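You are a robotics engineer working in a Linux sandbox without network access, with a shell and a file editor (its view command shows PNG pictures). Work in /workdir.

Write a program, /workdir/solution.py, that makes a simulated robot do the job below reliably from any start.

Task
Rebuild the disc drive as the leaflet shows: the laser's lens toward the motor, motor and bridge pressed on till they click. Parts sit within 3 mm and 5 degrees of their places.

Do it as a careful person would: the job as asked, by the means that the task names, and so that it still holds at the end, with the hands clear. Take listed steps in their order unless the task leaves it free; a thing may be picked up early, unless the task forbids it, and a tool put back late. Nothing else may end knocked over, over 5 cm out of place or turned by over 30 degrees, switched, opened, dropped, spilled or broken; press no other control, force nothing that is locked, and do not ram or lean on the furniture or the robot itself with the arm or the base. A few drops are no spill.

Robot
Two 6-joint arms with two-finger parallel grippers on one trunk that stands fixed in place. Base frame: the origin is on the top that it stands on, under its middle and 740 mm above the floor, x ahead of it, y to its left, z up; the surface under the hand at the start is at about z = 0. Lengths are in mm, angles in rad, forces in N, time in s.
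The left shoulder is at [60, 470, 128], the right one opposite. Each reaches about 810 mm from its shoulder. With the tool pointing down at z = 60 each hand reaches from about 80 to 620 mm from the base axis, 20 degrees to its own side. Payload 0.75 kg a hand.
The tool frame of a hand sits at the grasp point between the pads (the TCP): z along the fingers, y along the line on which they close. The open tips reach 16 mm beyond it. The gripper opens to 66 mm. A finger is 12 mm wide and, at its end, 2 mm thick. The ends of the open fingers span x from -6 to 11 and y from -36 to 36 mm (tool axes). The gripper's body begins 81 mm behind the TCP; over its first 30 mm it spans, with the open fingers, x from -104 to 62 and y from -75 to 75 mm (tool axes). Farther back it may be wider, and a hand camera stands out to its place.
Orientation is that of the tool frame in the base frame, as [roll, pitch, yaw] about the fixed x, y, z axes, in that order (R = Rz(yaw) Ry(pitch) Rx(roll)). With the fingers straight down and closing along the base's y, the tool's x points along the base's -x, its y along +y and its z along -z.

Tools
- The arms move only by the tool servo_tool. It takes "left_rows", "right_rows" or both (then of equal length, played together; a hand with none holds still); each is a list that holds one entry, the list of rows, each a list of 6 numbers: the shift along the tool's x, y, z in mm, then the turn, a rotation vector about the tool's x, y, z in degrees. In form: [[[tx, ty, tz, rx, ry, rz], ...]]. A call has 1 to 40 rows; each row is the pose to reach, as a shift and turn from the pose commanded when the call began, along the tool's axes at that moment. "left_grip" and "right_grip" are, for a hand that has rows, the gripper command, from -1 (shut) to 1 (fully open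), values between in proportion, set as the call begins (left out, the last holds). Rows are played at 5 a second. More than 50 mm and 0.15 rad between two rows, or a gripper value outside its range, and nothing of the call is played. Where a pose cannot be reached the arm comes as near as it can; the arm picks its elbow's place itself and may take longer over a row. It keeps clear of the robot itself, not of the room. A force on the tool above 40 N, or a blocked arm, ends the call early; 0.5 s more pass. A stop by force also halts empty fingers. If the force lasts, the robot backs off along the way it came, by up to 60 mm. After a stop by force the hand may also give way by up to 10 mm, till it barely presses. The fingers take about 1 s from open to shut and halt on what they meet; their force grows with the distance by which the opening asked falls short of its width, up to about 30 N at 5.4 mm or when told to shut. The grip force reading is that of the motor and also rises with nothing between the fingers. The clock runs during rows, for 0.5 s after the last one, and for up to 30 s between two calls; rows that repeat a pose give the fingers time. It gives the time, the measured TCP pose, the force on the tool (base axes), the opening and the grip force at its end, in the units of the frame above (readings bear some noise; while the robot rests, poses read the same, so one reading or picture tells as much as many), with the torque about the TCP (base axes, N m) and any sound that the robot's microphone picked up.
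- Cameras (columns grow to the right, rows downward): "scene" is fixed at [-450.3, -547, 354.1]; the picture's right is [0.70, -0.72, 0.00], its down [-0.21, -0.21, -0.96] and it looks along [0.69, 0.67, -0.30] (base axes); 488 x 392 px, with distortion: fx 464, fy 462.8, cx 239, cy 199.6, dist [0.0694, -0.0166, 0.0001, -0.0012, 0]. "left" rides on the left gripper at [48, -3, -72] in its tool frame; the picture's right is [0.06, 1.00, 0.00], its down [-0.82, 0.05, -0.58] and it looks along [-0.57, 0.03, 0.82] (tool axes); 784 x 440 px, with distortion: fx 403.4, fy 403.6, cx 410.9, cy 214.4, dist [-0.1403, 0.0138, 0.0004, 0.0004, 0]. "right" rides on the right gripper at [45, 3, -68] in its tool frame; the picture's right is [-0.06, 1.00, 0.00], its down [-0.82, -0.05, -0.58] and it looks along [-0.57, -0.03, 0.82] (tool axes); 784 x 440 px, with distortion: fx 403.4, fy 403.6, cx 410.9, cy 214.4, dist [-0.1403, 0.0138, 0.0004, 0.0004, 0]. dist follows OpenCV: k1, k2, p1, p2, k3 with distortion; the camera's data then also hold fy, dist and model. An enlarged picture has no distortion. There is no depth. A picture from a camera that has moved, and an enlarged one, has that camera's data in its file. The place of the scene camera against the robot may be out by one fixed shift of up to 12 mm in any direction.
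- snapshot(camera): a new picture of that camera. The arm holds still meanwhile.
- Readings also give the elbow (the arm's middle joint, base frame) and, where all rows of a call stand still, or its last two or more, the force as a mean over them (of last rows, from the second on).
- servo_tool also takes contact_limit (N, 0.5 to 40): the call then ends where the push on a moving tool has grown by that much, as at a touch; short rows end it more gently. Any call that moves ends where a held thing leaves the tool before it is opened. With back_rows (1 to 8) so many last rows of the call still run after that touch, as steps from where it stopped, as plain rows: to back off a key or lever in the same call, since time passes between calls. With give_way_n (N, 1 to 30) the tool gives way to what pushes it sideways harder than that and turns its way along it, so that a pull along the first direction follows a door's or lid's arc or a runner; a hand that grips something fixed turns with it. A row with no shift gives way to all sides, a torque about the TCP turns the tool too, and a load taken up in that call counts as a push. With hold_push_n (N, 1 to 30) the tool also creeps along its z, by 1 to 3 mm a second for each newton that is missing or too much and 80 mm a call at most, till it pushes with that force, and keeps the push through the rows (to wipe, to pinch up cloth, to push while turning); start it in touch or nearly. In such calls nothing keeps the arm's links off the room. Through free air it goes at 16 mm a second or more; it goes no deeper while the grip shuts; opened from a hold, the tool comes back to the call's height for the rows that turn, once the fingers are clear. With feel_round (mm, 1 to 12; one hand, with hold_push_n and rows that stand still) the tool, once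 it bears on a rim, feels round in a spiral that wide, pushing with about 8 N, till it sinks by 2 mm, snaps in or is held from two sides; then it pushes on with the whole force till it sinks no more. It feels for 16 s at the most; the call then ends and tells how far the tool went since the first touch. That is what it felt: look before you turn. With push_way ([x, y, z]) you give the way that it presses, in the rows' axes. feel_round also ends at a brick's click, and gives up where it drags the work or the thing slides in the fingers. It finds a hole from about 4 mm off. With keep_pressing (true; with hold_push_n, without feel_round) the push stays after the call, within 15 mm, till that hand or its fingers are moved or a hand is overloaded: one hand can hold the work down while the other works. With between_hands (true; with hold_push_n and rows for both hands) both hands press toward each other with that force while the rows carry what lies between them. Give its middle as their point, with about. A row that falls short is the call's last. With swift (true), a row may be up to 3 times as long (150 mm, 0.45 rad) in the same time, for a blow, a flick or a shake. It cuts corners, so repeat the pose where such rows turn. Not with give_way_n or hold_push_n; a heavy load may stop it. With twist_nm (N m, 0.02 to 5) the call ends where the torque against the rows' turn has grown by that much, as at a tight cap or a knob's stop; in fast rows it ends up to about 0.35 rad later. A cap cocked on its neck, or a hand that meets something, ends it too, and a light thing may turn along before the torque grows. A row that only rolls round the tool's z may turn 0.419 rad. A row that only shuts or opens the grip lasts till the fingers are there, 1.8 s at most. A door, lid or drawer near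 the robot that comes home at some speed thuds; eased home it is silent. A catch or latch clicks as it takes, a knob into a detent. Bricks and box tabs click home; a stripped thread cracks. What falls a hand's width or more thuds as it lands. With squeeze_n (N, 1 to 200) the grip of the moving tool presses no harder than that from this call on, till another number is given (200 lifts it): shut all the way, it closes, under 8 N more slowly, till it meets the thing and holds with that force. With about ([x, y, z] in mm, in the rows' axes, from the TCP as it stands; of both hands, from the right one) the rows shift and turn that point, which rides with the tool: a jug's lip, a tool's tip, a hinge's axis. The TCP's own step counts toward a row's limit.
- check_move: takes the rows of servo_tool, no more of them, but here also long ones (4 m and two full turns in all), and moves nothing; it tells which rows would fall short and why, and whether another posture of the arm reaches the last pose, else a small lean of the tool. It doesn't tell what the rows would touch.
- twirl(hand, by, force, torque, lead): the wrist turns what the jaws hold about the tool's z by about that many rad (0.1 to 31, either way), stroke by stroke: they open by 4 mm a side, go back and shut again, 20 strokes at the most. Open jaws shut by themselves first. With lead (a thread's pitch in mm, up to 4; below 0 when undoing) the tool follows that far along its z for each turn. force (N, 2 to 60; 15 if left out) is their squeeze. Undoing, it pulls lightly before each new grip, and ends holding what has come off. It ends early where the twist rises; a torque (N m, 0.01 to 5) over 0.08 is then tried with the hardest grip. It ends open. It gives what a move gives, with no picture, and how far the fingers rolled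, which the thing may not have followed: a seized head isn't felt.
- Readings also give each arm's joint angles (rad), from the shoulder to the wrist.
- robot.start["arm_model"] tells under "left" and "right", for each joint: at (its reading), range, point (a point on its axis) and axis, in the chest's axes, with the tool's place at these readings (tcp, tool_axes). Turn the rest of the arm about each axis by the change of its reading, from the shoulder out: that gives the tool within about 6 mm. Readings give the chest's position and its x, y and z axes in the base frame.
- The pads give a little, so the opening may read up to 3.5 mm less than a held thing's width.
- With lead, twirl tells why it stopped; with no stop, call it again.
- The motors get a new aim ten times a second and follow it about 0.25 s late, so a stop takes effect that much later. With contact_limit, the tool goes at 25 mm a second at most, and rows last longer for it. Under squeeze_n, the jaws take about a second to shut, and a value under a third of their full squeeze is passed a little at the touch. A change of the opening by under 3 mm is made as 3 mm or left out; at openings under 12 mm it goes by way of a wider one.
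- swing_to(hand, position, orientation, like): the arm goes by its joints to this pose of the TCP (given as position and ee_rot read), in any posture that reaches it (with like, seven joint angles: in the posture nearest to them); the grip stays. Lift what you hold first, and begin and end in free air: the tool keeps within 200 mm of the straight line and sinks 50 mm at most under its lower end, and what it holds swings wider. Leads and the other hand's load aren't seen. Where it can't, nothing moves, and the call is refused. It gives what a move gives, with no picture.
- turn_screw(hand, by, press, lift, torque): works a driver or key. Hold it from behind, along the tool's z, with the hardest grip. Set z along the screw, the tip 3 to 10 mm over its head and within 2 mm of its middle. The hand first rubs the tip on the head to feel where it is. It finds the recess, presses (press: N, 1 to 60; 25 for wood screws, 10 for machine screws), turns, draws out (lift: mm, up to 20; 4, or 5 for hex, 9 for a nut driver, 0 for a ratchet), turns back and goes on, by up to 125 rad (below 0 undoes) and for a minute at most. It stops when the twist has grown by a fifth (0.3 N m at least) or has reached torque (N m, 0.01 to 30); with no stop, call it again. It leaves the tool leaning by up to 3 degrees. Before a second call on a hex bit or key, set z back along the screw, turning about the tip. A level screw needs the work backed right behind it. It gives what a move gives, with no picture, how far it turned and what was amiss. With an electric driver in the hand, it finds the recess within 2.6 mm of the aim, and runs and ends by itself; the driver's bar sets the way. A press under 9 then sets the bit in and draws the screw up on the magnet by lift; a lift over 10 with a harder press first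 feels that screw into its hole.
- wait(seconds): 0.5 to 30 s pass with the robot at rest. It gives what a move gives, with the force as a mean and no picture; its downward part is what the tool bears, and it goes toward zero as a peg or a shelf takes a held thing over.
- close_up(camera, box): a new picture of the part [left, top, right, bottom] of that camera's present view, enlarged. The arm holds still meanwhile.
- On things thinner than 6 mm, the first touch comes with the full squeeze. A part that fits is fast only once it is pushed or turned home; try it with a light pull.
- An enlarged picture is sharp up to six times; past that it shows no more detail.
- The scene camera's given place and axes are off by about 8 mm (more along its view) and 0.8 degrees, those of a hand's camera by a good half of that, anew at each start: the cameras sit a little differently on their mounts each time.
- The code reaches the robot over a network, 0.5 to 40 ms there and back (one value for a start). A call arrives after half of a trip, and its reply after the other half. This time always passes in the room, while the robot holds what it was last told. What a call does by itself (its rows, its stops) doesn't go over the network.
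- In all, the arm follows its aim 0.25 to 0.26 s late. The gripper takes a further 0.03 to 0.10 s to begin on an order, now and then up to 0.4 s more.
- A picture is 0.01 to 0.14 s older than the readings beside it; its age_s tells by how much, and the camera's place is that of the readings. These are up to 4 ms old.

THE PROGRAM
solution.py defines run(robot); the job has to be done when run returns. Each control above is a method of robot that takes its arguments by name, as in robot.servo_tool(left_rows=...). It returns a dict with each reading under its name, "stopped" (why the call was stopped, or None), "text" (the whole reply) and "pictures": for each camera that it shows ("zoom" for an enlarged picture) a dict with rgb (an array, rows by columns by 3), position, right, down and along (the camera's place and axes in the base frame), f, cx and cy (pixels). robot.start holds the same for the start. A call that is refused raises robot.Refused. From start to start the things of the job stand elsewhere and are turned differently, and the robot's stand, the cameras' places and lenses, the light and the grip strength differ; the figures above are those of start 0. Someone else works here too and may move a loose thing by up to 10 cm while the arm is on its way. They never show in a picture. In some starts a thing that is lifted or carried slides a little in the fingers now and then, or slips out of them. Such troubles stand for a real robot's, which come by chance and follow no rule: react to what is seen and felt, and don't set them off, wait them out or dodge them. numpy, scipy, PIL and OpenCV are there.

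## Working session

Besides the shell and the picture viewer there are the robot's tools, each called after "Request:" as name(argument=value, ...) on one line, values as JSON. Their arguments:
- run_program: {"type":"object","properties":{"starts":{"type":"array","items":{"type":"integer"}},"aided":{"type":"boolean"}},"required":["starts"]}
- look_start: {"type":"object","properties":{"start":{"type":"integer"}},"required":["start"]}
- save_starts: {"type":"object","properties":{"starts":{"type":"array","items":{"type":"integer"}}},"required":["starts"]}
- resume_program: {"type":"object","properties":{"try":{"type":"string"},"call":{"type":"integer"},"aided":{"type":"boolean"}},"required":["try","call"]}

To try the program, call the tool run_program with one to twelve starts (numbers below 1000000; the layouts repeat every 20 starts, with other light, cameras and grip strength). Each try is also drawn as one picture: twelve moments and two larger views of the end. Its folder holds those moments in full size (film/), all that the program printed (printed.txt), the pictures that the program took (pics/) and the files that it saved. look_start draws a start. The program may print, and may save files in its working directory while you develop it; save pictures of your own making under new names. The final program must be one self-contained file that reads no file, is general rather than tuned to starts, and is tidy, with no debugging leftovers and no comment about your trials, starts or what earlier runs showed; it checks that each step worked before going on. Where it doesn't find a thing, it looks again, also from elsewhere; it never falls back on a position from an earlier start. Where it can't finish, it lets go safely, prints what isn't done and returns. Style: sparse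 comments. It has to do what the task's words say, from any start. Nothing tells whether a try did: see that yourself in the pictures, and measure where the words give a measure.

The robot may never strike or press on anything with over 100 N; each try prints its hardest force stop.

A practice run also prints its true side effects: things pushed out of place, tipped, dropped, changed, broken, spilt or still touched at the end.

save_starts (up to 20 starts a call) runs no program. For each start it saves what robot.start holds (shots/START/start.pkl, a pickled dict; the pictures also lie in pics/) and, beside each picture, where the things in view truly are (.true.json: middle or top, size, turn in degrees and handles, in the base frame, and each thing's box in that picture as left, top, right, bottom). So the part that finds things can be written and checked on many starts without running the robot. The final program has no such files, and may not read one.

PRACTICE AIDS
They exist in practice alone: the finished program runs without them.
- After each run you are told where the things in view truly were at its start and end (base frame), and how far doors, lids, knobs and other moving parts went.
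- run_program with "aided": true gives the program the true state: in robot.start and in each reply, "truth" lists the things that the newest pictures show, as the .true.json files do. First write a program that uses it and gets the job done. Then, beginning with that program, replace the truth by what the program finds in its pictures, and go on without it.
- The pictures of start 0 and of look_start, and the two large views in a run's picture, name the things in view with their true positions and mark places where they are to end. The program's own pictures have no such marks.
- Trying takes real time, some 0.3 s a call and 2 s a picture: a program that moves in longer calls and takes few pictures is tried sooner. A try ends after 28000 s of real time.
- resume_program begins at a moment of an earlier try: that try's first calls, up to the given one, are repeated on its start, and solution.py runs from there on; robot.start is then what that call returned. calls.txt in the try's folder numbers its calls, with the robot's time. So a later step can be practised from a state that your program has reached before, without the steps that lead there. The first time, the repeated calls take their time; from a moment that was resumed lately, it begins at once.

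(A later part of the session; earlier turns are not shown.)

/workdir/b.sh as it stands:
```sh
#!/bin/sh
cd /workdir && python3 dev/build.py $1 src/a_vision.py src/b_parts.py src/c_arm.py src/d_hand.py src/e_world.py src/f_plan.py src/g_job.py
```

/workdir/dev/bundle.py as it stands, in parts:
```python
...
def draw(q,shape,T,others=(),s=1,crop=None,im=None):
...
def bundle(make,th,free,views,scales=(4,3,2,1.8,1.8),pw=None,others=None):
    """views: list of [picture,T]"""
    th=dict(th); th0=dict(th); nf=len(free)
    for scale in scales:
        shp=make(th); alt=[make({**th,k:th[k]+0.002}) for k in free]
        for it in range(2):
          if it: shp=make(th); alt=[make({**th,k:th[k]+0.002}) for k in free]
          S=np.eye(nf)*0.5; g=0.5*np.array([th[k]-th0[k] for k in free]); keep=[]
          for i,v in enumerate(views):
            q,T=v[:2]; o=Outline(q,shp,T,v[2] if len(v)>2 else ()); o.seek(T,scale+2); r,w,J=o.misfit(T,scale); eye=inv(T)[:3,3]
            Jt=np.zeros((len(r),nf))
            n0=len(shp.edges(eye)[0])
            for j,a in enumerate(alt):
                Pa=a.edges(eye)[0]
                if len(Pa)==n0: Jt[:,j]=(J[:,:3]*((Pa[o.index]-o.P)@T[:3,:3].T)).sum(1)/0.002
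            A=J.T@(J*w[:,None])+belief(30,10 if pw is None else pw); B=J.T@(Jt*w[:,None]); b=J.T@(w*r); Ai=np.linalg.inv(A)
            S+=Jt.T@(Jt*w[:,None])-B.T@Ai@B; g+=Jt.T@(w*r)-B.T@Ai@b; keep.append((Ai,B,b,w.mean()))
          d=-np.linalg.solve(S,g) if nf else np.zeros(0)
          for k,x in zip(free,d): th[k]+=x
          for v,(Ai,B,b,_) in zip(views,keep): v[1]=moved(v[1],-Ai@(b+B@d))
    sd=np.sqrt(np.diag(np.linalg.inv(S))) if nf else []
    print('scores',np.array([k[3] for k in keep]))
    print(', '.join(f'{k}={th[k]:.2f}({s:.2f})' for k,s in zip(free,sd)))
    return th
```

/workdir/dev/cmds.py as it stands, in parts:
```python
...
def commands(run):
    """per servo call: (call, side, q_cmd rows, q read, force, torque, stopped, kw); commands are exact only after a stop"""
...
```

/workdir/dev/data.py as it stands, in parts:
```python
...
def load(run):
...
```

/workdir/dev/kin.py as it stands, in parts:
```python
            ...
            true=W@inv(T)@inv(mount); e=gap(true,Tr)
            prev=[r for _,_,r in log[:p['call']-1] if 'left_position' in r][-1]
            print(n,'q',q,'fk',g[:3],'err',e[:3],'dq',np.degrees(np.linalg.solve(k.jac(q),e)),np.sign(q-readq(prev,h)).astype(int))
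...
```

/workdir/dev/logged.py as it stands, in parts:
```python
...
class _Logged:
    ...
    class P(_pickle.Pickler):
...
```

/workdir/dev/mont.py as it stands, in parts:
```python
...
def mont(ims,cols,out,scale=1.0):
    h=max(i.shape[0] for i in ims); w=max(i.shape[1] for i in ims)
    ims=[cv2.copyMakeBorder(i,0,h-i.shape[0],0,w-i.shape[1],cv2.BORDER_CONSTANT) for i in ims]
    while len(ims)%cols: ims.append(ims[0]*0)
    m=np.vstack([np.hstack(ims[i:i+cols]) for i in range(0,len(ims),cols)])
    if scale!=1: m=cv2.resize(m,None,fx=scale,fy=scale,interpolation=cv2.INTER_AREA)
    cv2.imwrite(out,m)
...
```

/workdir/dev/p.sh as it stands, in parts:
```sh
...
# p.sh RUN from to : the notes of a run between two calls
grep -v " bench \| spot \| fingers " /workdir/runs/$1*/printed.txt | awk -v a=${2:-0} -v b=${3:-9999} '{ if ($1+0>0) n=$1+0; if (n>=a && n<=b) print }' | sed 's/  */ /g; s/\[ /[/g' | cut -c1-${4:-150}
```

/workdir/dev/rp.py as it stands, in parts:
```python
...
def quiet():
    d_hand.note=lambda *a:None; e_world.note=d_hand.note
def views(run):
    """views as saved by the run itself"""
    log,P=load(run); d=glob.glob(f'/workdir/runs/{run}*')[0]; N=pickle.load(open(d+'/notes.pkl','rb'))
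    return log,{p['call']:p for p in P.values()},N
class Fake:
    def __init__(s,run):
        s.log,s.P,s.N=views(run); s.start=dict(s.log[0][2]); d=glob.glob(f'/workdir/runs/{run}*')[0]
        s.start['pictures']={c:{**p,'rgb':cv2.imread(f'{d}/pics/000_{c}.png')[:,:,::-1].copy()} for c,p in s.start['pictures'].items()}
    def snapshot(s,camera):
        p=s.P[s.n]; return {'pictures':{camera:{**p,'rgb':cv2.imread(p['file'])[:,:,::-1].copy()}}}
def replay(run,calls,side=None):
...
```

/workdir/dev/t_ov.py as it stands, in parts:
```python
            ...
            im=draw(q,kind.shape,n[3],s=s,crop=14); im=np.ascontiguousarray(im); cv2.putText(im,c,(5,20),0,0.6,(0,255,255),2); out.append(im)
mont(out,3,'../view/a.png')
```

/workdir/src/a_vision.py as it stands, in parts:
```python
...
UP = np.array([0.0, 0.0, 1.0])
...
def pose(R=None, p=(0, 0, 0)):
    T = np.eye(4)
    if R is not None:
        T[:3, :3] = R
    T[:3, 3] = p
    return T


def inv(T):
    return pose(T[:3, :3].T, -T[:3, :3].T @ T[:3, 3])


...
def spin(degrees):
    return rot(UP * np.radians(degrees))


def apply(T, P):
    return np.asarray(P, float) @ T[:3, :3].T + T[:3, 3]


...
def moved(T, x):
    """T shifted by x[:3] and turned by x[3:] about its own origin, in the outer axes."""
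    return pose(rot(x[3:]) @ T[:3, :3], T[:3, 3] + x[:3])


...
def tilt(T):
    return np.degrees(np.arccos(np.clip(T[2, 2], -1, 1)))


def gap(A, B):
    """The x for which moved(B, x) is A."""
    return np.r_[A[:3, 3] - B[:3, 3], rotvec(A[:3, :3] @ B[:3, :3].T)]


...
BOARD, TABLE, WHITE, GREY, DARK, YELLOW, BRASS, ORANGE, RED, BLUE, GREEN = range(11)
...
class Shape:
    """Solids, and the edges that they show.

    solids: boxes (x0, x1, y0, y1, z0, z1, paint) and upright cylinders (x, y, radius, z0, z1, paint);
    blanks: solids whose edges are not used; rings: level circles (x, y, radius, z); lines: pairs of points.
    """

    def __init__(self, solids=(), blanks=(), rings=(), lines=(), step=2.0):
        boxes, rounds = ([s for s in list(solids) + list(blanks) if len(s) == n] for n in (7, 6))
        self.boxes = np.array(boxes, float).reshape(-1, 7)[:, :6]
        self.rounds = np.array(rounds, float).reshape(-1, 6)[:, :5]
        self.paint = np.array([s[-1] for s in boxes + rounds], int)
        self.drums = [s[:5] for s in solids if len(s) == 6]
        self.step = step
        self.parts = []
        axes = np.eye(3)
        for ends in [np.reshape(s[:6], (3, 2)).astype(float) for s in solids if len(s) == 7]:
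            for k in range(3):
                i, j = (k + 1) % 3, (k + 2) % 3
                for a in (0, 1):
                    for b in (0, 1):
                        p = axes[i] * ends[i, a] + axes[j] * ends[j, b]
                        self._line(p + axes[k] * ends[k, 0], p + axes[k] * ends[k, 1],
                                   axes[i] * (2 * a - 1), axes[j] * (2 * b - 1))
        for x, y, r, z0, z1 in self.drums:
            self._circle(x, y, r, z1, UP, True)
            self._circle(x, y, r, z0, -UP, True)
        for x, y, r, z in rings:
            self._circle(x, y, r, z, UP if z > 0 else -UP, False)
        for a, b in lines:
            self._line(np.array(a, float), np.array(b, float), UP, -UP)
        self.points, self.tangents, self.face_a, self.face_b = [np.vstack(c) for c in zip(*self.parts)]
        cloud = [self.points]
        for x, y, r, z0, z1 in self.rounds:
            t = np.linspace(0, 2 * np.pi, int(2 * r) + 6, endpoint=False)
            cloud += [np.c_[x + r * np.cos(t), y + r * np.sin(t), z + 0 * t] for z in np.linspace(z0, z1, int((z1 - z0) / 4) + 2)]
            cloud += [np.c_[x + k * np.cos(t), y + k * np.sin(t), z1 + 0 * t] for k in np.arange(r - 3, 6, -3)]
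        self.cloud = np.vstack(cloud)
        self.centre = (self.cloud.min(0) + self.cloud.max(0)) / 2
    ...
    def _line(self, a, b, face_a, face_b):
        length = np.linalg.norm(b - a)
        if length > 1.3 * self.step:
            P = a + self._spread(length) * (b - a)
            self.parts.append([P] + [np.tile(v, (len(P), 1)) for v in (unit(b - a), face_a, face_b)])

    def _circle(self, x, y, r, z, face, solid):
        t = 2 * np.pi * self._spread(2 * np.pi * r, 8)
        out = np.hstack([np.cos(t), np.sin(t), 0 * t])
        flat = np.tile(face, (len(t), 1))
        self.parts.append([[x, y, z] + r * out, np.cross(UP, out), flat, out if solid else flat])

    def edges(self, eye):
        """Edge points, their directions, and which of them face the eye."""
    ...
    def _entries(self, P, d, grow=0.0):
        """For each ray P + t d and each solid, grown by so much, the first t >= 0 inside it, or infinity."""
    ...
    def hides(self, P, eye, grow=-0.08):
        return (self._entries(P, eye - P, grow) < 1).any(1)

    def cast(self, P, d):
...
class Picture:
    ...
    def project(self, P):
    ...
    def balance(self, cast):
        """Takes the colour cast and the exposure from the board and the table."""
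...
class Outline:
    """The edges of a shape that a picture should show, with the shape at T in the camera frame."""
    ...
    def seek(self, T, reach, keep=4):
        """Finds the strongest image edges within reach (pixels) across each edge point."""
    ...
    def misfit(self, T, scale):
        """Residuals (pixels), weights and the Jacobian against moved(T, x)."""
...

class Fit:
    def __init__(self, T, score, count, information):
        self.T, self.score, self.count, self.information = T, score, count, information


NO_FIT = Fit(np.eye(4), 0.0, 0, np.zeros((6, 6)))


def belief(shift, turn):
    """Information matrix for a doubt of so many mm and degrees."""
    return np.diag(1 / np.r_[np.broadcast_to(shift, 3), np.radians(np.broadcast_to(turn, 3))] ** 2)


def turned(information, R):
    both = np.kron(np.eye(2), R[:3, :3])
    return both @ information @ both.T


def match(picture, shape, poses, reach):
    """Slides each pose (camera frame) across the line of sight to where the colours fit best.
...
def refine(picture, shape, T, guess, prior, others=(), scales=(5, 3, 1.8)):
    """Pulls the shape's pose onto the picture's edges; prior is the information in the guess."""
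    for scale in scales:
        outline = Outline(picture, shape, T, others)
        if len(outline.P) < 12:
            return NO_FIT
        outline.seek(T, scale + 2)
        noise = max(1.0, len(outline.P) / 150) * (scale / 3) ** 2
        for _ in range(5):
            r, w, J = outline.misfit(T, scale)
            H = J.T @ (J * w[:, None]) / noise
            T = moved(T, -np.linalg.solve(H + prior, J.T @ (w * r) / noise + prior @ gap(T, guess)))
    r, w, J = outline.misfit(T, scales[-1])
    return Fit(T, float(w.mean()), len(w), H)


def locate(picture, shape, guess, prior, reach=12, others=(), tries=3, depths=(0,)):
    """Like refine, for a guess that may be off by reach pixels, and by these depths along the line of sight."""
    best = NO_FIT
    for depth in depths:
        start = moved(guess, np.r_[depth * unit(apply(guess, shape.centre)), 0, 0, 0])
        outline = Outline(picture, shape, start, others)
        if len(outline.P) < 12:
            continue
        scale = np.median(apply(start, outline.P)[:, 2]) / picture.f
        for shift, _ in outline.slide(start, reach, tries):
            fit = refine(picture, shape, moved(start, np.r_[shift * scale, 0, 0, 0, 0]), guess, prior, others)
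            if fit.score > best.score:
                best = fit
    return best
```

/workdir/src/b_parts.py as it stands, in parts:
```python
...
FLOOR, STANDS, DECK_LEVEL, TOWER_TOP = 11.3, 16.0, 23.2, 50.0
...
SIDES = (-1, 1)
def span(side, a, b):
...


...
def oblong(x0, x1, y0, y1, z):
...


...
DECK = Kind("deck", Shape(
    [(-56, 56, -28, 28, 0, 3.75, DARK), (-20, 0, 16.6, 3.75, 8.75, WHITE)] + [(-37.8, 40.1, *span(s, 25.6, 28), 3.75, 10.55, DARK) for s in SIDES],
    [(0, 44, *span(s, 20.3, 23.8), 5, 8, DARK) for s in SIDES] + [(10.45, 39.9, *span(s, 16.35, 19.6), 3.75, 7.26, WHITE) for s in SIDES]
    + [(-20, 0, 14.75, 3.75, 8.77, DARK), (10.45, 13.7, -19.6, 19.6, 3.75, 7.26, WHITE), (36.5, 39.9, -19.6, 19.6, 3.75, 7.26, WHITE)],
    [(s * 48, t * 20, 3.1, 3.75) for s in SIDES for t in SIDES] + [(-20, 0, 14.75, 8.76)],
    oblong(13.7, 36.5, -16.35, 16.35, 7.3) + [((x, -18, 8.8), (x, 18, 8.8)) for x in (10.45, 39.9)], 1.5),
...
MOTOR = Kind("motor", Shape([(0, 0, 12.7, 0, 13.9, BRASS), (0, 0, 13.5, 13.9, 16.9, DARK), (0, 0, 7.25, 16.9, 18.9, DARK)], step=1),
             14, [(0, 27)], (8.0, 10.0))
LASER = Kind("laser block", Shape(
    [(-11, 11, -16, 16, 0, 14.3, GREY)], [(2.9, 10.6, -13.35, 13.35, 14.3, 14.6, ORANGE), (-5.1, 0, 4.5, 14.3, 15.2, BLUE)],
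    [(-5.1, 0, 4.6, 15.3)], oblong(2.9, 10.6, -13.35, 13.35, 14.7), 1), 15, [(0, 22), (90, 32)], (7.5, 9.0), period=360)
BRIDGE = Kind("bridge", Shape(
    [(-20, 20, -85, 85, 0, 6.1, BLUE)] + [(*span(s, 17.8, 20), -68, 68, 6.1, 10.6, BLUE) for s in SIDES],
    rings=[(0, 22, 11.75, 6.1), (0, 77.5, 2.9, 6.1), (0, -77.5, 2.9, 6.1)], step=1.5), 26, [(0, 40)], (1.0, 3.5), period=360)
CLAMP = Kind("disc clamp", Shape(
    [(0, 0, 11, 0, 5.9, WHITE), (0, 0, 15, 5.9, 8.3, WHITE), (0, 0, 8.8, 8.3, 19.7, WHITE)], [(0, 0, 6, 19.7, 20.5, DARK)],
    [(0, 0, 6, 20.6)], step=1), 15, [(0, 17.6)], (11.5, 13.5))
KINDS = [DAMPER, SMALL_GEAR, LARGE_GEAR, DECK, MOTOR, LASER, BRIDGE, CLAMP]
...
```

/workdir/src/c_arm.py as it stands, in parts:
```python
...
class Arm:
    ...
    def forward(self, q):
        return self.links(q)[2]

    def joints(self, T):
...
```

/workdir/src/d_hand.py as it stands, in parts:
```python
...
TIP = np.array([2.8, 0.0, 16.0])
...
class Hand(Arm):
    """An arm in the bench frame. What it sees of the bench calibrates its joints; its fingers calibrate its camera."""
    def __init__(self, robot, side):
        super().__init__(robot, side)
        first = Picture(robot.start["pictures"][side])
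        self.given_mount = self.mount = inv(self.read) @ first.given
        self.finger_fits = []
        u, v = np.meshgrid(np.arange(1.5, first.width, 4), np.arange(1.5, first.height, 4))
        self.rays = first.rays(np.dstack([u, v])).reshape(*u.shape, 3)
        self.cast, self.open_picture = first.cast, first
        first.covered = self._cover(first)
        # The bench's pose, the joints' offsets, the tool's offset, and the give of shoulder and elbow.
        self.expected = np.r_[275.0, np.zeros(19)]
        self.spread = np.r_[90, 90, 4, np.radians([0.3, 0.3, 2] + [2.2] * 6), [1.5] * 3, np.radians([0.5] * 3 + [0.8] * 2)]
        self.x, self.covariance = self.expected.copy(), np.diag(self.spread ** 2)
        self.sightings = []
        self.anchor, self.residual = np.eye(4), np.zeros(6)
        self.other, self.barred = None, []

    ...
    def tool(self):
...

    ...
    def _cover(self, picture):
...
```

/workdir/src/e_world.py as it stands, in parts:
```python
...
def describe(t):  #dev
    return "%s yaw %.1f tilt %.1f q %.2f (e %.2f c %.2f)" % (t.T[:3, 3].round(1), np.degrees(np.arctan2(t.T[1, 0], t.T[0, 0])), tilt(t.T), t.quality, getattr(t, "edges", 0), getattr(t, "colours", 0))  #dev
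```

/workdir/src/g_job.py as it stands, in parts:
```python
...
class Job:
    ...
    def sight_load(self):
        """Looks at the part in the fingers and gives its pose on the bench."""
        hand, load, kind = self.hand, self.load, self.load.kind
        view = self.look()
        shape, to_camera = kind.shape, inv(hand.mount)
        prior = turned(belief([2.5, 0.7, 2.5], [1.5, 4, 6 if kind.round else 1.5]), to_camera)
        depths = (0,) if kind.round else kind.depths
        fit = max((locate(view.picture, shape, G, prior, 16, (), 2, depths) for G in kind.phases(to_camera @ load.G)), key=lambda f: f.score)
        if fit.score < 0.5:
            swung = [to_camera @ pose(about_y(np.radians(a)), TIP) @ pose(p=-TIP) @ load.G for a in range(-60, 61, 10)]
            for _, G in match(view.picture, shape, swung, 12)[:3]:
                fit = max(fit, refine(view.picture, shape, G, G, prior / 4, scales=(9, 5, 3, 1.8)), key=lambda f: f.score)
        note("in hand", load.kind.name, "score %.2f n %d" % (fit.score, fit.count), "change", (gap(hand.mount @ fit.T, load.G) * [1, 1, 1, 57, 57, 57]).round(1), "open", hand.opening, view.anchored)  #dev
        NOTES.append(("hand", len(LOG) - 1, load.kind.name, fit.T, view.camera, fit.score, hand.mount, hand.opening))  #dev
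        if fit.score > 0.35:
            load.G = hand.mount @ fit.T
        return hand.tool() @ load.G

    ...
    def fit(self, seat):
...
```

View /workdir/view/b.png

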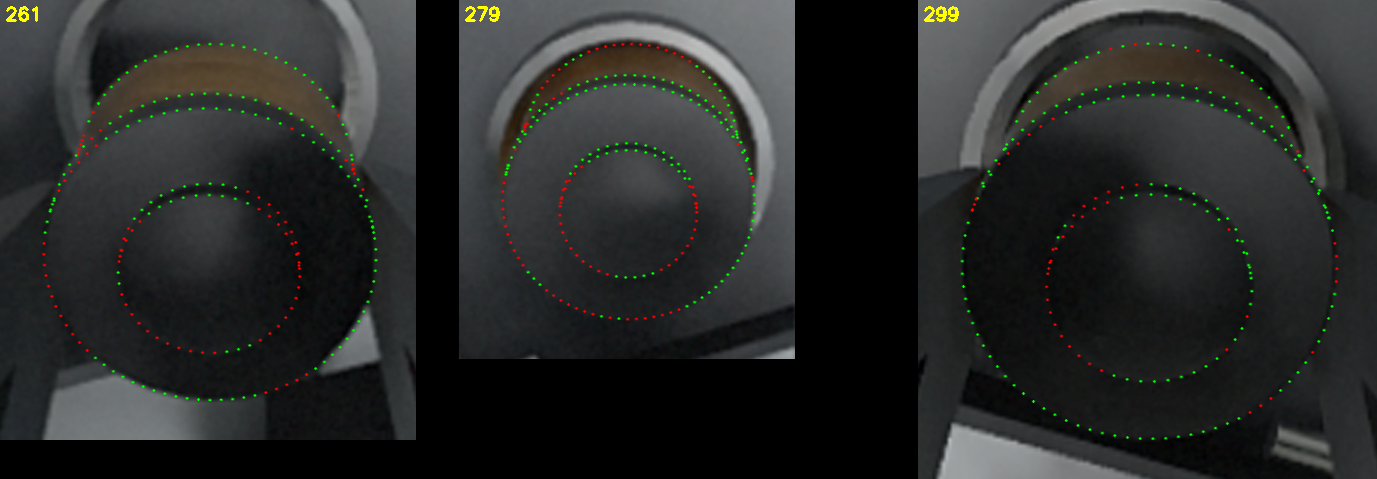

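View /workdir/view/a.png

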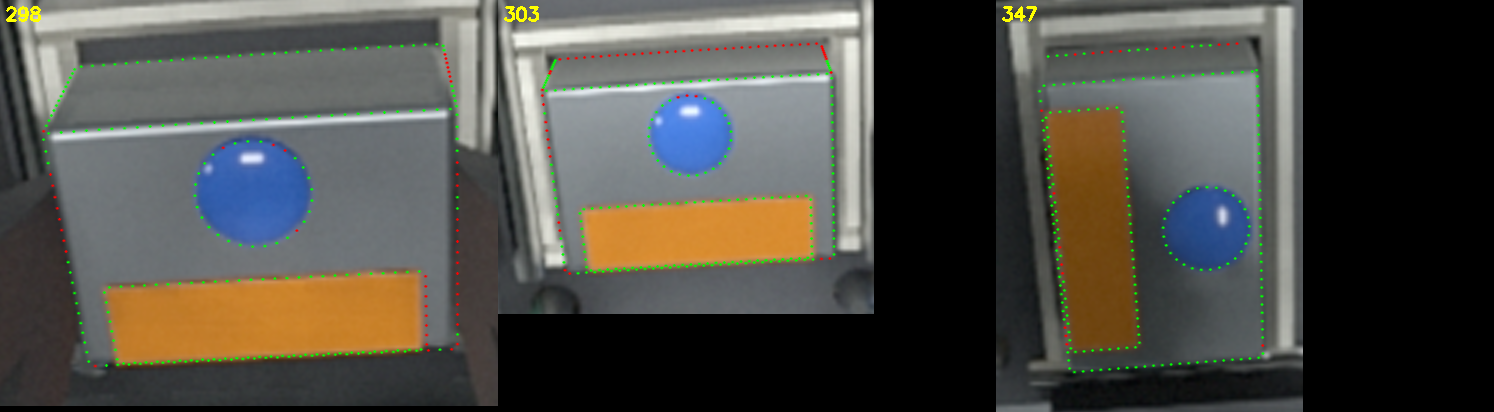

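```bash
cd /workdir/dev && cat > collect.py <<'E'
"""views of parts at inspect / hand / seat moments -> views.pkl"""
from rp import *
import re
quiet()
out=[]
for run in sys.argv[1:]:
    d=glob.glob(f'/workdir/runs/{run}*')[0]; items={}
    for l in open(d+'/printed.txt'):
        m=re.match(r'(\d+) (inspect|verify) ([a-z ]+?) \[(.*?)\] yaw (\S+) tilt (\S+) q (\S+)',l)
        if m and m[3] in('motor','laser block','bridge','disc clamp') and float(m[7])>0.2:
            items[int(m[1])]=(m[2],m[3],pose(spin(float(m[5])),np.array(m[4].split(),float)),float(m[6]))
    if not items: continue
    V,F=replay(run,sorted(items)); N=F.N
    def keep(v):
        p=v.picture; p._slopes=None; p.tone=None; return p
    for n,v in V.items():
        how,name,T,tl=items[n]; out.append(dict(run=run,call=n,how=how,kind=name,pic=keep(v),C=v.camera,T=T,tilt=tl,anchored=v.anchored)); print(run,n,how,name,T[:3,3],tl,v.anchored)
    last=None
    for n in N:
        if n[0]=='hand' and n[2] in('motor','laser block','bridge','disc clamp') and n[2]!=last:
            last=n[2]; h=Hand(F,F.P[n[1]]['hand']); h.mount=n[6]; h.opening=n[7]; F.n=n[1]
            p=Picture(F.snapshot(h.side)['pictures'][h.side]); p.covered=h._cover(p); p.balance(h.cast); p.tone=None
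            out.append(dict(run=run,call=n[1],how='hand',kind=n[2],pic=p,C=n[4],T=n[4]@n[3],mount=n[6],opening=n[7])); print(run,n[1],'hand',n[2])
old=pickle.load(open('views.pkl','rb')) if os.path.exists('views.pkl') else []
pickle.dump([o for o in old if o['run'] not in sys.argv[1:]]+out,open('views.pkl','wb'))
E
time python3 collect.py 013_start1 013_start6; grep -l "inspect motor\|inspect laser" ../runs/*/printed.txt; ls ../runs/004_start3/pics | wc -l;  ls ../runs/005_start3/pics | wc -l; cat replay.py | head -40
```

```text
013_start1 252 inspect motor [  95.7 -253.3    8.1] 1.0 True
013_start1 279 verify motor [-20.1  22.3  26.6] 1.4 True
013_start1 284 inspect laser block [ -28.9 -286.7    8.2] 1.1 True
013_start1 303 verify laser block [26.7 21.9 24.7] 2.1 True
013_start1 309 inspect bridge [ 85.5 220.5  17.7] 3.5 True
013_start1 330 inspect bridge [ 84.7 220.7  17.2] 0.4 True
013_start1 360 verify bridge [-21.7   0.2  51.6] 4.1 True
013_start1 364 inspect disc clamp [  -7.4 -193.8    8.1] 1.0 True
013_start1 367 inspect disc clamp [  -6.5 -195.9    7.1] 2.3 True
013_start1 393 verify disc clamp [-17.8  19.1  52.7] 11.9 True
013_start1 394 inspect disc clamp [-20.7  21.4  55.2] 0.6 True
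013_start1 261 hand motor
013_start1 294 hand laser block
013_start1 340 hand bridge
013_start1 376 hand disc clamp
013_start6 285 inspect motor [-99.3 146.1   7.8] 1.5 True
013_start6 314 verify motor [-19.7  22.   28. ] 2.3 True
013_start6 320 inspect laser block [ -66.6 -280.7    7.3] 1.9 True
013_start6 347 verify laser block [26.  23.  25.1] 2.3 True
013_start6 353 inspect bridge [ 84.6 222.1  18. ] 0.6 True
013_start6 356 inspect bridge [ 84.1 223.5  18.7] 6.0 True
013_start6 438 inspect bridge [  1.7 -12.4  13.2] 5.3 True
013_start6 441 inspect bridge [  0.6 -18.6  12. ] 3.4 True
013_start6 444 inspect bridge [-3.8 27.5 33.5] 13.4 True
013_start6 452 inspect bridge [-13.2  52.1  38.6] 6.2 True
013_start6 460 inspect bridge [ 6.4 -9.4 29. ] 30.8 True
013_start6 468 inspect bridge [-9.5 41.5 33.4] 13.2 False
013_start6 476 inspect bridge [-9.8 34.6 39. ] 5.4 True
013_start6 484 inspect bridge [-3.1 -6.3 40.8] 12.7 True
013_start6 487 inspect bridge [ 0.1 -1.5 30.5] 16.4 True
013_start6 490 inspect bridge [-14.6  54.3  39.6] 8.6 True
013_start6 295 hand motor
013_start6 329 hand laser block
013_start6 366 hand bridge
../runs/013_start1/printed.txt
../runs/013_start6/printed.txt
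132
212
from bundle import *
import time, pickle
from d_hand import *
class Fake:
    def __init__(s,run):
        import glob
        s.log,s.P=load(run); s.start=dict(s.log[0][2]); d=glob.glob(f'/workdir/runs/{run}*')[0]
        s.start['pictures']={c:{**p,'rgb':cv2.imread(f'{d}/pics/000_{c}.png')[:,:,::-1].copy()} for c,p in s.start['pictures'].items()}
    def at(s,n,hand):
        s.n=n; hand.take(s.P[n]['read'])
    def snapshot(s,camera):
        p=s.P[s.n]; return {'pictures':{camera:{**p,'rgb':cv2.imread(p['file'])[:,:,::-1].copy()}}}
if __name__=='__main__':
    F=Fake('004'); H={h:Hand(F,h) for h in('left','right')}
    for n in [31,19,29]+list(range(34,70))+[118,122,129]+list(range(70,117)):
        if n not in F.P or F.P[n]['zoom']: continue
        h=H[F.P[n]['hand']]; F.at(n,h); t=time.time(); v=h.look(); print('   pic',n,round(time.time()-t,2),'s',v.picture.cast,np.sqrt(np.diag(h.doubt()))[:3])
    for h in H.values(): print(h.x[:3],np.degrees(h.x[3:12]),h.x[12:15],np.degrees(h.x[15:]))
real	0m17.944s
user	0m17.867s
sys	0m0.396s
```

```bash
cd /workdir/dev && cat > t_v.py <<'E'
from rp import *
D=pickle.load(open('views.pkl','rb'))
def ready(p):
    p.tone=cv2.GaussianBlur(np.sqrt(p.rgb.astype(np.float32)+20)*20,(0,0),0.7); return p
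if __name__=='__main__':
    kind=[k for k in KINDS if k.name.startswith(sys.argv[1])][0]; s=int(sys.argv[2]); out=[]
    for d in D:
        if d['kind']==kind.name and (len(sys.argv)<4 or str(d['call']) in sys.argv[3:]):
            q=ready(d['pic']); T=inv(d['C'])@d['T']; uv=q.project(apply(T,kind.shape.cloud)); a=np.maximum(uv.min(0)-25,0).astype(int); b=(uv.max(0)+25).astype(int)
            im=cv2.resize((255*(q.rgb[a[1]:b[1],a[0]:b[0],::-1]/255.)**0.8).astype(np.uint8),None,fx=s,fy=s,interpolation=cv2.INTER_CUBIC)
            cv2.putText(im,str(d['call']),(5,20),0,0.6,(0,255,255),2); out.append(im)
    mont(out,3,'../view/a.png')
E
python3 t_v.py disc 3 364 367 376 393
```

```text
(no output)
```

View /workdir/view/a.png

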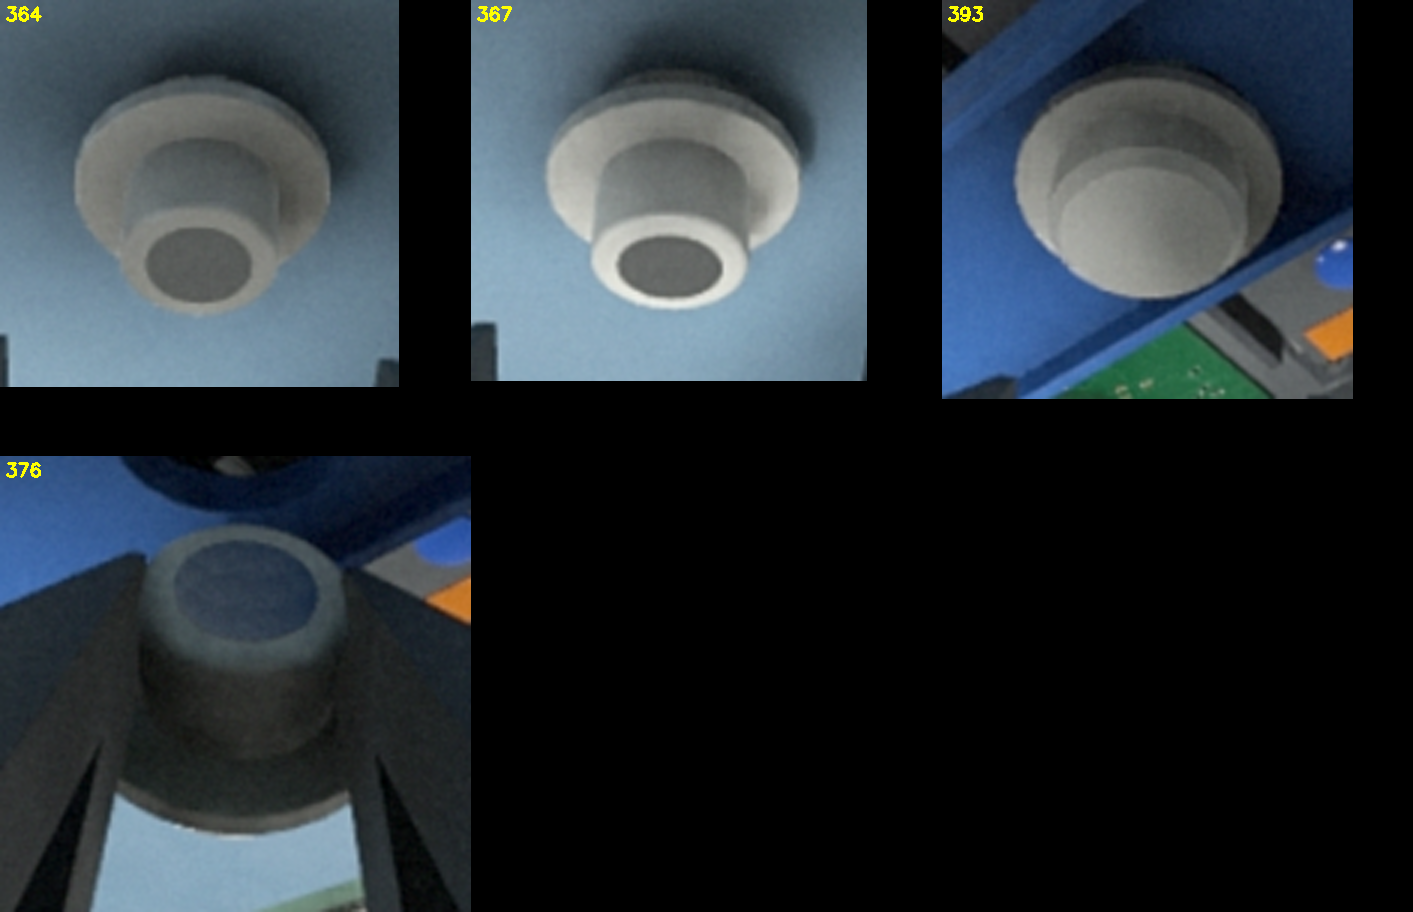

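```bash
cd /workdir/dev && cat > t_c.py <<'E'
from cmds import *
import rp
V,F=rp.replay('013_start1',[367,376],'left')
for c in commands('013_start1'):
    if 368<=c['call']<=378:
        a=c['arm']; B=V[376].tool@inv(a.forward(a.joints(F.P[376]['read'] and pose(Rotation.from_euler('xyz',F.P[376]['read']['left_ee_rot']).as_matrix(),F.P[376]['read']['left_position']))))
        print(c['call'],'F',c['F'],c['stopped'],[k for k in c['kw'] if 'rows' not in k])
        if len(c['cmd'])>9:
            for q in c['cmd']: T=B@a.forward(q); print('   ',apply(T,TIP),T[:3,2].round(2)*10)
E
python3 t_c.py 2>&1 | grep -v bench | tail -50
```

```text
-1 fingers left 0.99 [ 50.89  -3.69 -76.31]
-1 fingers left 0.94 [ 50.9   -3.67 -76.41]
-1 fingers left 0.92 [ 50.94  -3.73 -76.38]
369 F [-1.5 14.4 -1.4] None []
370 F [-1.3  7.5  0.1] None ['contact_limit']
371 F [ 0.6 -7.2  4.5] None ['left_grip', 'squeeze_n']
372 F [ 0.3 -1.5 -3.6] None []
375 F [ 0.1 -2.3  2.1] None []
    [   2.12 -191.98   57.8 ] [ 3.1 -3.7 -8.8]
    [   1.76 -179.23   59.76] [ 3.1 -3.6 -8.8]
    [   1.05 -161.1    62.6 ] [ 3.1 -3.6 -8.8]
    [   0.11 -143.06   65.49] [ 3.1 -3.5 -8.8]
    [  -1.06 -125.1    68.44] [ 3.1 -3.5 -8.8]
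    [  -2.46 -107.22   71.43] [ 3.1 -3.5 -8.9]
    [ -4.09 -89.41  74.46] [ 3.1 -3.4 -8.9]
    [ -5.95 -71.68  77.54] [ 3.1 -3.4 -8.9]
    [ -8.05 -54.02  80.67] [ 3.  -3.3 -8.9]
    [-10.37 -36.44  83.84] [ 3.  -3.3 -9. ]
    [-13.35 -18.98  86.94] [ 3.  -3.2 -9. ]
    [-16.13  -1.55  90.2 ] [ 3.  -3.2 -9. ]
    [-19.14  15.79  93.51] [ 2.9 -3.1 -9. ]
    [-20.8   24.23  93.38] [ 2.9 -3.1 -9. ]
    [-21.16  24.95  79.42] [ 2.9 -3.  -9.1]
    [-21.16  24.95  79.42] [ 2.9 -3.  -9.1]
377 F [ 0.1 -0.6  1.9] None []
378 F [ 0.2 -1.6  3.3] None []
```

```bash
cd /workdir && mkdir -p dev/old/src_013 && cp src/* dev/old/src_013/ && python3 - <<'E'
import re
p='src/a_vision.py'; s=open(p).read()
s=s.replace('''    blanks: solids whose edges are not used; rings: level circles (x, y, radius, z); lines: pairs of points.
    """

    def __init__(self, solids=(), blanks=(), rings=(), lines=(), step=2.0):''','''    blanks: solids whose edges are not used; rings: level circles (x, y, radius, z); lines: pairs of points;
    bores: upright holes (x, y, radius, z0, z1) right through it.
    """

    def __init__(self, solids=(), blanks=(), rings=(), lines=(), step=2.0, bores=()):''')
s=s.replace('''        self.step = step
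        self.parts = []''','''        self.step, self.bores = step, bores
        self.parts = []''')
s=s.replace('''        for a, b in lines:
            self._line(np.array(a, float)''','''        for x, y, r, z0, z1 in bores:
            self._circle(x, y, r, z1, UP, False)
            self._circle(x, y, r, z0, UP, False)
        for a, b in lines:
            self._line(np.array(a, float)''')
s=s.replace('''        return (self._entries(P, eye - P, grow) < 1).any(1)
''','''        hidden = (self._entries(P, eye - P, grow) < 1).any(1)
        for x, y, r, z0, z1 in self.bores:
            rims = [P + (eye - P) * np.maximum((z - P[:, 2:]) / (eye[2] - P[:, 2:]), 0) for z in (z0, z1)]
            low, high = (np.hypot(*(rim[:, :2] - [x, y]).T) for rim in rims)
            hidden &= (low > r + 0.05 - max(grow, 0)) | (high > r - 0.6 - grow) | (eye[2] < z1)
        return hidden
''')
s=s.replace('''class Fit:
    def __init__(self, T, score, count, information):
        self.T, self.score, self.count, self.information = T, score, count, information


NO_FIT = Fit(np.eye(4), 0.0, 0, np.zeros((6, 6)))
''','''class Fit:
    """score: the share of the edges that were found; merit also weighs how telling they are, and the guess."""

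    def __init__(self, T, score, merit, count, information):
        self.T, self.score, self.merit, self.count, self.information = T, score, merit, count, information


NO_FIT = Fit(np.eye(4), 0.0, -1.0, 0, np.zeros((6, 6)))


def fittest(fits):
    return max(fits, key=lambda fit: fit.merit, default=NO_FIT)
''')
s=s.replace('''    return Fit(T, float(w.mean()), len(w), H)
''','''    leverage = (J * np.linalg.solve(J.T @ J / noise + prior, J.T).T).sum(1)
    strayed = gap(T, guess) @ prior @ gap(T, guess)
    return Fit(T, float(w.mean()), (w.mean() + np.average(w, weights=leverage)) / 2 - 0.004 * min(strayed, 25), len(w), H)
''')
s=s.replace('''    best = NO_FIT
    for depth in depths:''','''    fits = []
    for depth in depths:''')
s=s.replace('''            fit = refine(picture, shape, moved(start, np.r_[shift * scale, 0, 0, 0, 0]), guess, prior, others)
            if fit.score > best.score:
                best = fit
    return best''','''            fits.append(refine(picture, shape, moved(start, np.r_[shift * scale, 0, 0, 0, 0]), guess, prior, others))
    return fittest(fits)''')
open(p,'w').write(s)
E
cat > dev/refit.py <<'E'
from t_v import *
quiet()
def bundle2(make,th,free,vs,scales=(2.5,1.8,1.8,1.8)):
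    """vs: dict(pic,T,guess,prior,others)"""
    th=dict(th); th0=dict(th); nf=len(free)
    for scale in scales:
        for it in range(2):
            shp=make(th); alt=[make({**th,k:th[k]+0.002}) for k in free]
            S=np.eye(nf)*1.0; g=1.0*np.array([th[k]-th0[k] for k in free]); keep=[]
            for v in vs:
                T=v['Tc']; o=Outline(v['pic'],shp,T,v['others']); o.seek(T,scale+2); r,w,J=o.misfit(T,scale); eye=inv(T)[:3,3]
                sc=w.mean(); w=w/max(1,len(w)/100)
                Jt=np.zeros((len(r),nf)); n0=len(shp.edges(eye)[0])
                for j,a in enumerate(alt):
                    Pa=a.edges(eye)[0]
                    if len(Pa)==n0: Jt[:,j]=(J[:,:3]*((Pa[o.index]-o.P)@T[:3,:3].T)).sum(1)/0.002
                A=J.T@(J*w[:,None])+v['prior']; B=J.T@(Jt*w[:,None]); b=J.T@(w*r)+v['prior']@gap(T,v['guess']); Ai=np.linalg.inv(A)
                S+=Jt.T@(Jt*w[:,None])-B.T@Ai@B; g+=Jt.T@(w*r)-B.T@Ai@b; keep.append((Ai,B,b,sc))
            d=-np.linalg.solve(S,g) if nf else np.zeros(0)
            for k,x in zip(free,d): th[k]+=x
            for v,(Ai,B,b,_) in zip(vs,keep): v['Tc']=moved(v['Tc'],-Ai@(b+B@d))
    sd=np.sqrt(np.diag(np.linalg.inv(S))) if nf else []
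    for v,k in zip(vs,keep):
        M=v['C']@v['Tc']; print(v['run'],v['call'],v['how'],'score %.2f'%k[3],M[:3,3],'tilt %.1f'%tilt(M))
    print(', '.join(f'{k}={th[k]:.2f}({s:.2f})' for k,s in zip(free,sd)))
    return th
def gather(kind,S,level,seat,skip=()):
    vs=[]
    for d in D:
        if d['kind']!=kind.name or d['call'] in skip or (d['how']!='hand' and not d['anchored']): continue
        v=dict(d); ready(v['pic']); back=inv(v['C']); T=v['T'].copy(); v['others']=[]
        if v['how']=='inspect':
            if abs(T[2,3]-level)>3: continue
            ray=T[:3,3]-v['C'][:3,3]; T[:3,3]+=ray*(level-T[2,3])/ray[2]; pr=belief([5,5,0.5],[0.4,0.4,5])
        elif v['how']=='verify':
            T=pose(p=seat); pr=belief([0.6,0.6,0.5],[0.6,0.6,2])
            if kind in(LASER,MOTOR): v['others']=[(DECK.shape,back@pose(p=(0,22,DECK_LEVEL)),0.0)][:kind is LASER and 0]
        else: pr=belief(5,4)
        v['prior']=turned(pr,back); v['guess']=back@T
        v['Tc']=locate(v['pic'],S,v['guess'],v['prior'],8,v['others'],2,(0,-1.5,1.5)).T; vs.append(v)
    return vs
def show(S,vs,s=3,cols=4,crop=10):
    mont([np.ascontiguousarray(draw(v['pic'],S,v['Tc'],v['others'],s=s,crop=crop))[:880,:620] for v in vs],cols,'../view/a.png')
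if sys.argv[1]=='laser':
    def make(t):
        globals().update(t)
        return Shape([(-L,L,-W,W,z0,h,GREY)],[(a0,a1,-ay,ay,h,h+.3,ORANGE),(lx,0,4.4,h,h+.5,BLUE)],[(lx,0,lr,lz)],oblong(a0,a1,-ay,ay,az),1)
    th=dict(L=11,W=16,h=14.3,z0=0.0,a0=2.9,a1=10.6,ay=13.35,az=14.7,lx=-5.1,lr=4.6,lz=15.3)
    vs=gather(LASER,make(th),8,(25,22,DECK_LEVEL+3.75)); th=bundle2(make,th,[k for k in th if k not in('z0',)],vs); show(make(th),vs,cols=3)
if sys.argv[1]=='motor':
    def make(t):
        globals().update(t)
        return Shape([(0,0,r0,0,z1,BRASS),(0,0,r1,z1,z2,DARK)],[(0,0,r2,z2,z3,DARK)],[(0,0,r2,z2+.1)],step=1)
    th=dict(r0=12.7,r1=13.5,r2=7.25,z1=13.9,z2=16.9,z3=17.0)
    vs=gather(MOTOR,make(th),8,(-20,22,DECK_LEVEL+3.75),(314,)); th=bundle2(make,th,[k for k in th if k!='z3'],vs); show(make(th),vs,cols=3)
if sys.argv[1]=='clamp':
    def make(t):
        globals().update(t)
        return Shape([(0,0,r0,0,z1,WHITE),(0,0,r1,z1,z2,WHITE),(0,0,r2,z2,z3,WHITE)],[(0,0,r3,z3,z3+.3,DARK)],[(0,0,r3,z4)],step=1)
    th=dict(r0=11,r1=15,r2=8.8,r3=6,z1=5.9,z2=8.3,z3=19.7,z4=20.6)
    vs=gather(CLAMP,make(th),8,(0,0,0),(376,393,394)); th=bundle2(make,th,list(th),vs); show(make(th),vs,cols=3)
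if sys.argv[1]=='bridge':
    def make(t):
        globals().update(t)
        return Shape([(-W,W,-L,L,0,h,BLUE)]+[(*span(s,ri,W),-rl,rl,h,rt,BLUE) for s in SIDES],rings=[(0,s*py,pr_,h) for s in SIDES],bores=[(0,cy,cr,0,h)],step=1.5)
    th=dict(W=20,L=85,h=6.1,ri=17.8,rl=68,rt=10.6,py=77.5,pr_=2.9,cy=22,cr=11.75)
    vs=gather(BRIDGE,make(th),16,(-20,0,50)); th=bundle2(make,th,list(th),vs); show(make(th),vs[1:],s=2,cols=3)
E
cd dev && python3 refit.py laser
```

```text
013_start1 284 inspect score 0.88 [ -29.08 -286.79    8.32] tilt 0.2
013_start1 303 verify score 0.80 [25.15 22.65 27.12] tilt 0.2
013_start1 294 hand score 0.88 [25.46 21.16 45.4 ] tilt 1.0
013_start6 320 inspect score 0.89 [ -66.52 -280.95    7.84] tilt 0.4
013_start6 347 verify score 0.80 [25.48 21.84 26.62] tilt 0.2
013_start6 329 hand score 0.81 [26.03 23.49 45.28] tilt 2.6
L=10.82(0.04), W=15.85(0.05), h=14.87(0.19), a0=2.95(0.06), a1=10.66(0.07), ay=13.15(0.06), az=15.34(0.20), lx=-5.09(0.07), lr=4.58(0.04), lz=15.55(0.23)
```

View /workdir/view/a.png

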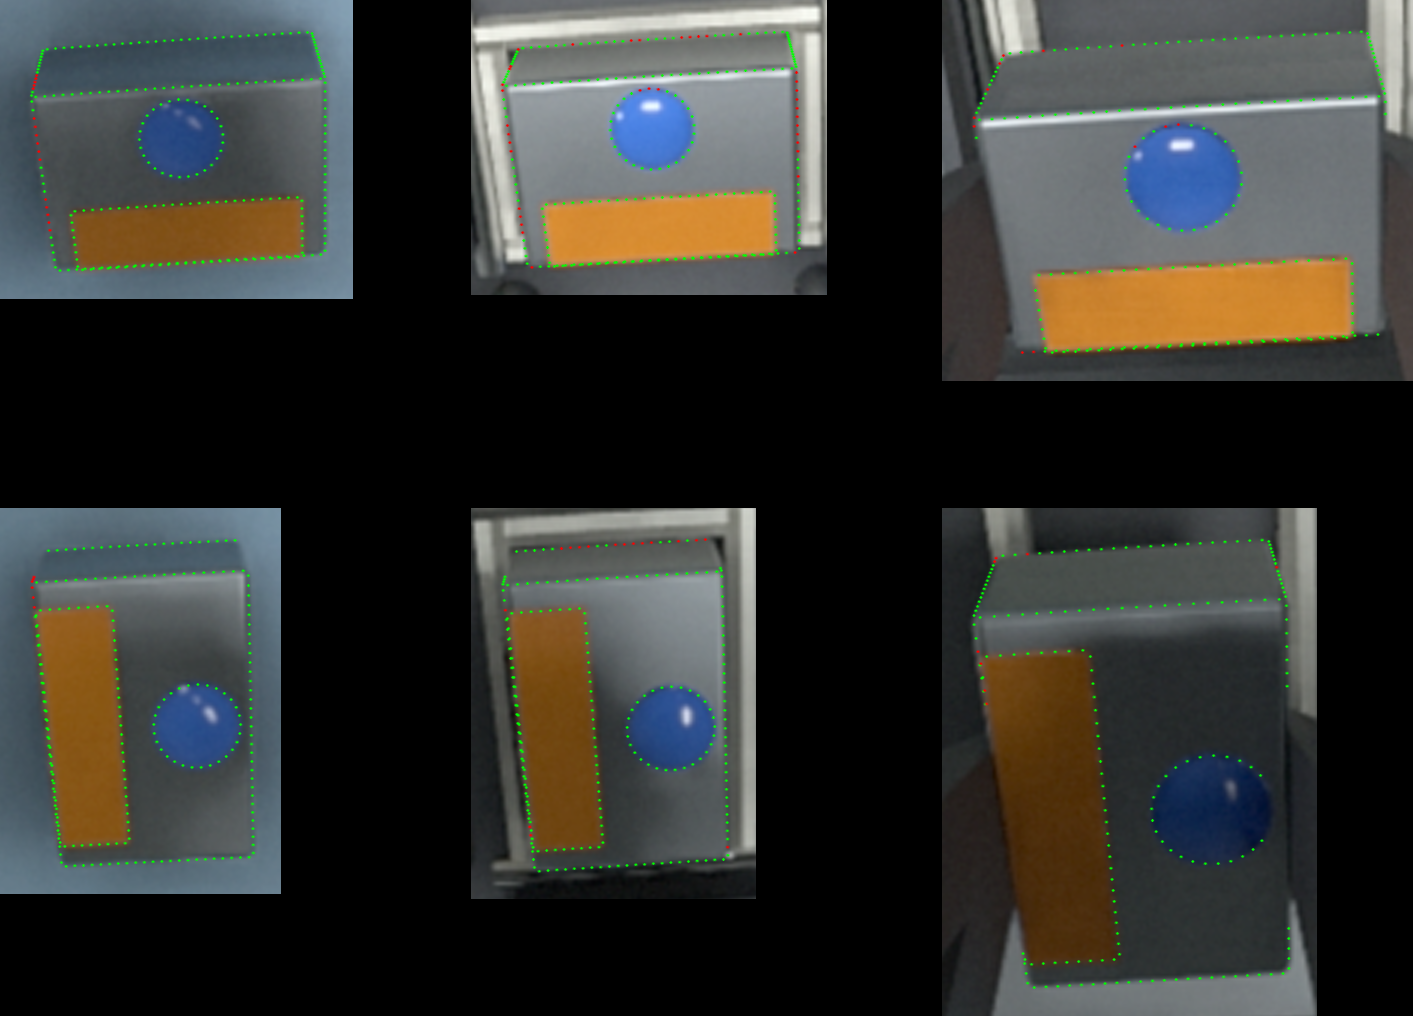

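```bash
cd /workdir/dev && python3 refit.py motor && cp ../view/a.png ../view/b.png && python3 refit.py clamp && cp ../view/a.png ../view/c.png && python3 refit.py bridge
```

```text
013_start1 252 inspect score 0.85 [  96.17 -253.03    8.08] tilt 0.1
013_start1 279 verify score 0.67 [-19.71  22.99  26.95] tilt 0.2
013_start1 261 hand score 0.71 [-19.15  23.69  47.3 ] tilt 1.0
013_start6 285 inspect score 0.71 [-99.29 145.54   8.13] tilt 0.3
013_start6 295 hand score 0.72 [-20.58  19.98  42.6 ] tilt 0.4
r0=13.15(0.09), r1=13.55(0.05), r2=7.38(0.06), z1=12.55(0.31), z2=15.85(0.30)
013_start1 364 inspect score 0.78 [  -7.59 -193.58    8.06] tilt 0.1
013_start1 367 inspect score 0.92 [  -7.75 -194.41    7.93] tilt 0.1
r0=10.90(0.41), r1=15.23(0.10), r2=8.98(0.07), r3=6.08(0.09), z1=6.14(0.43), z2=8.72(0.42), z3=19.73(0.38), z4=20.31(0.38)
013_start1 309 inspect score 0.77 [ 84.96 221.11  15.95] tilt 0.2
013_start1 330 inspect score 0.90 [ 84.85 220.48  16.02] tilt 0.2
013_start1 360 verify score 0.79 [-21.05  -0.42  49.5 ] tilt 0.1
013_start1 340 hand score 0.84 [-20.94  -1.6   69.68] tilt 1.4
013_start6 353 inspect score 0.83 [ 84.85 221.92  16.59] tilt 0.2
013_start6 356 inspect score 0.80 [ 84.93 221.65  16.37] tilt 0.1
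013_start6 438 inspect score 0.21 [  1.25 -12.44  15.98] tilt 0.0
013_start6 366 hand score 0.78 [-20.5    0.56  67.79] tilt 5.8
W=20.11(0.06), L=85.37(0.31), h=6.19(0.23), ri=17.79(0.05), rl=68.19(0.43), rt=11.43(0.27), py=77.86(0.32), pr_=3.02(0.11), cy=22.49(0.23), cr=11.94(0.05)
```

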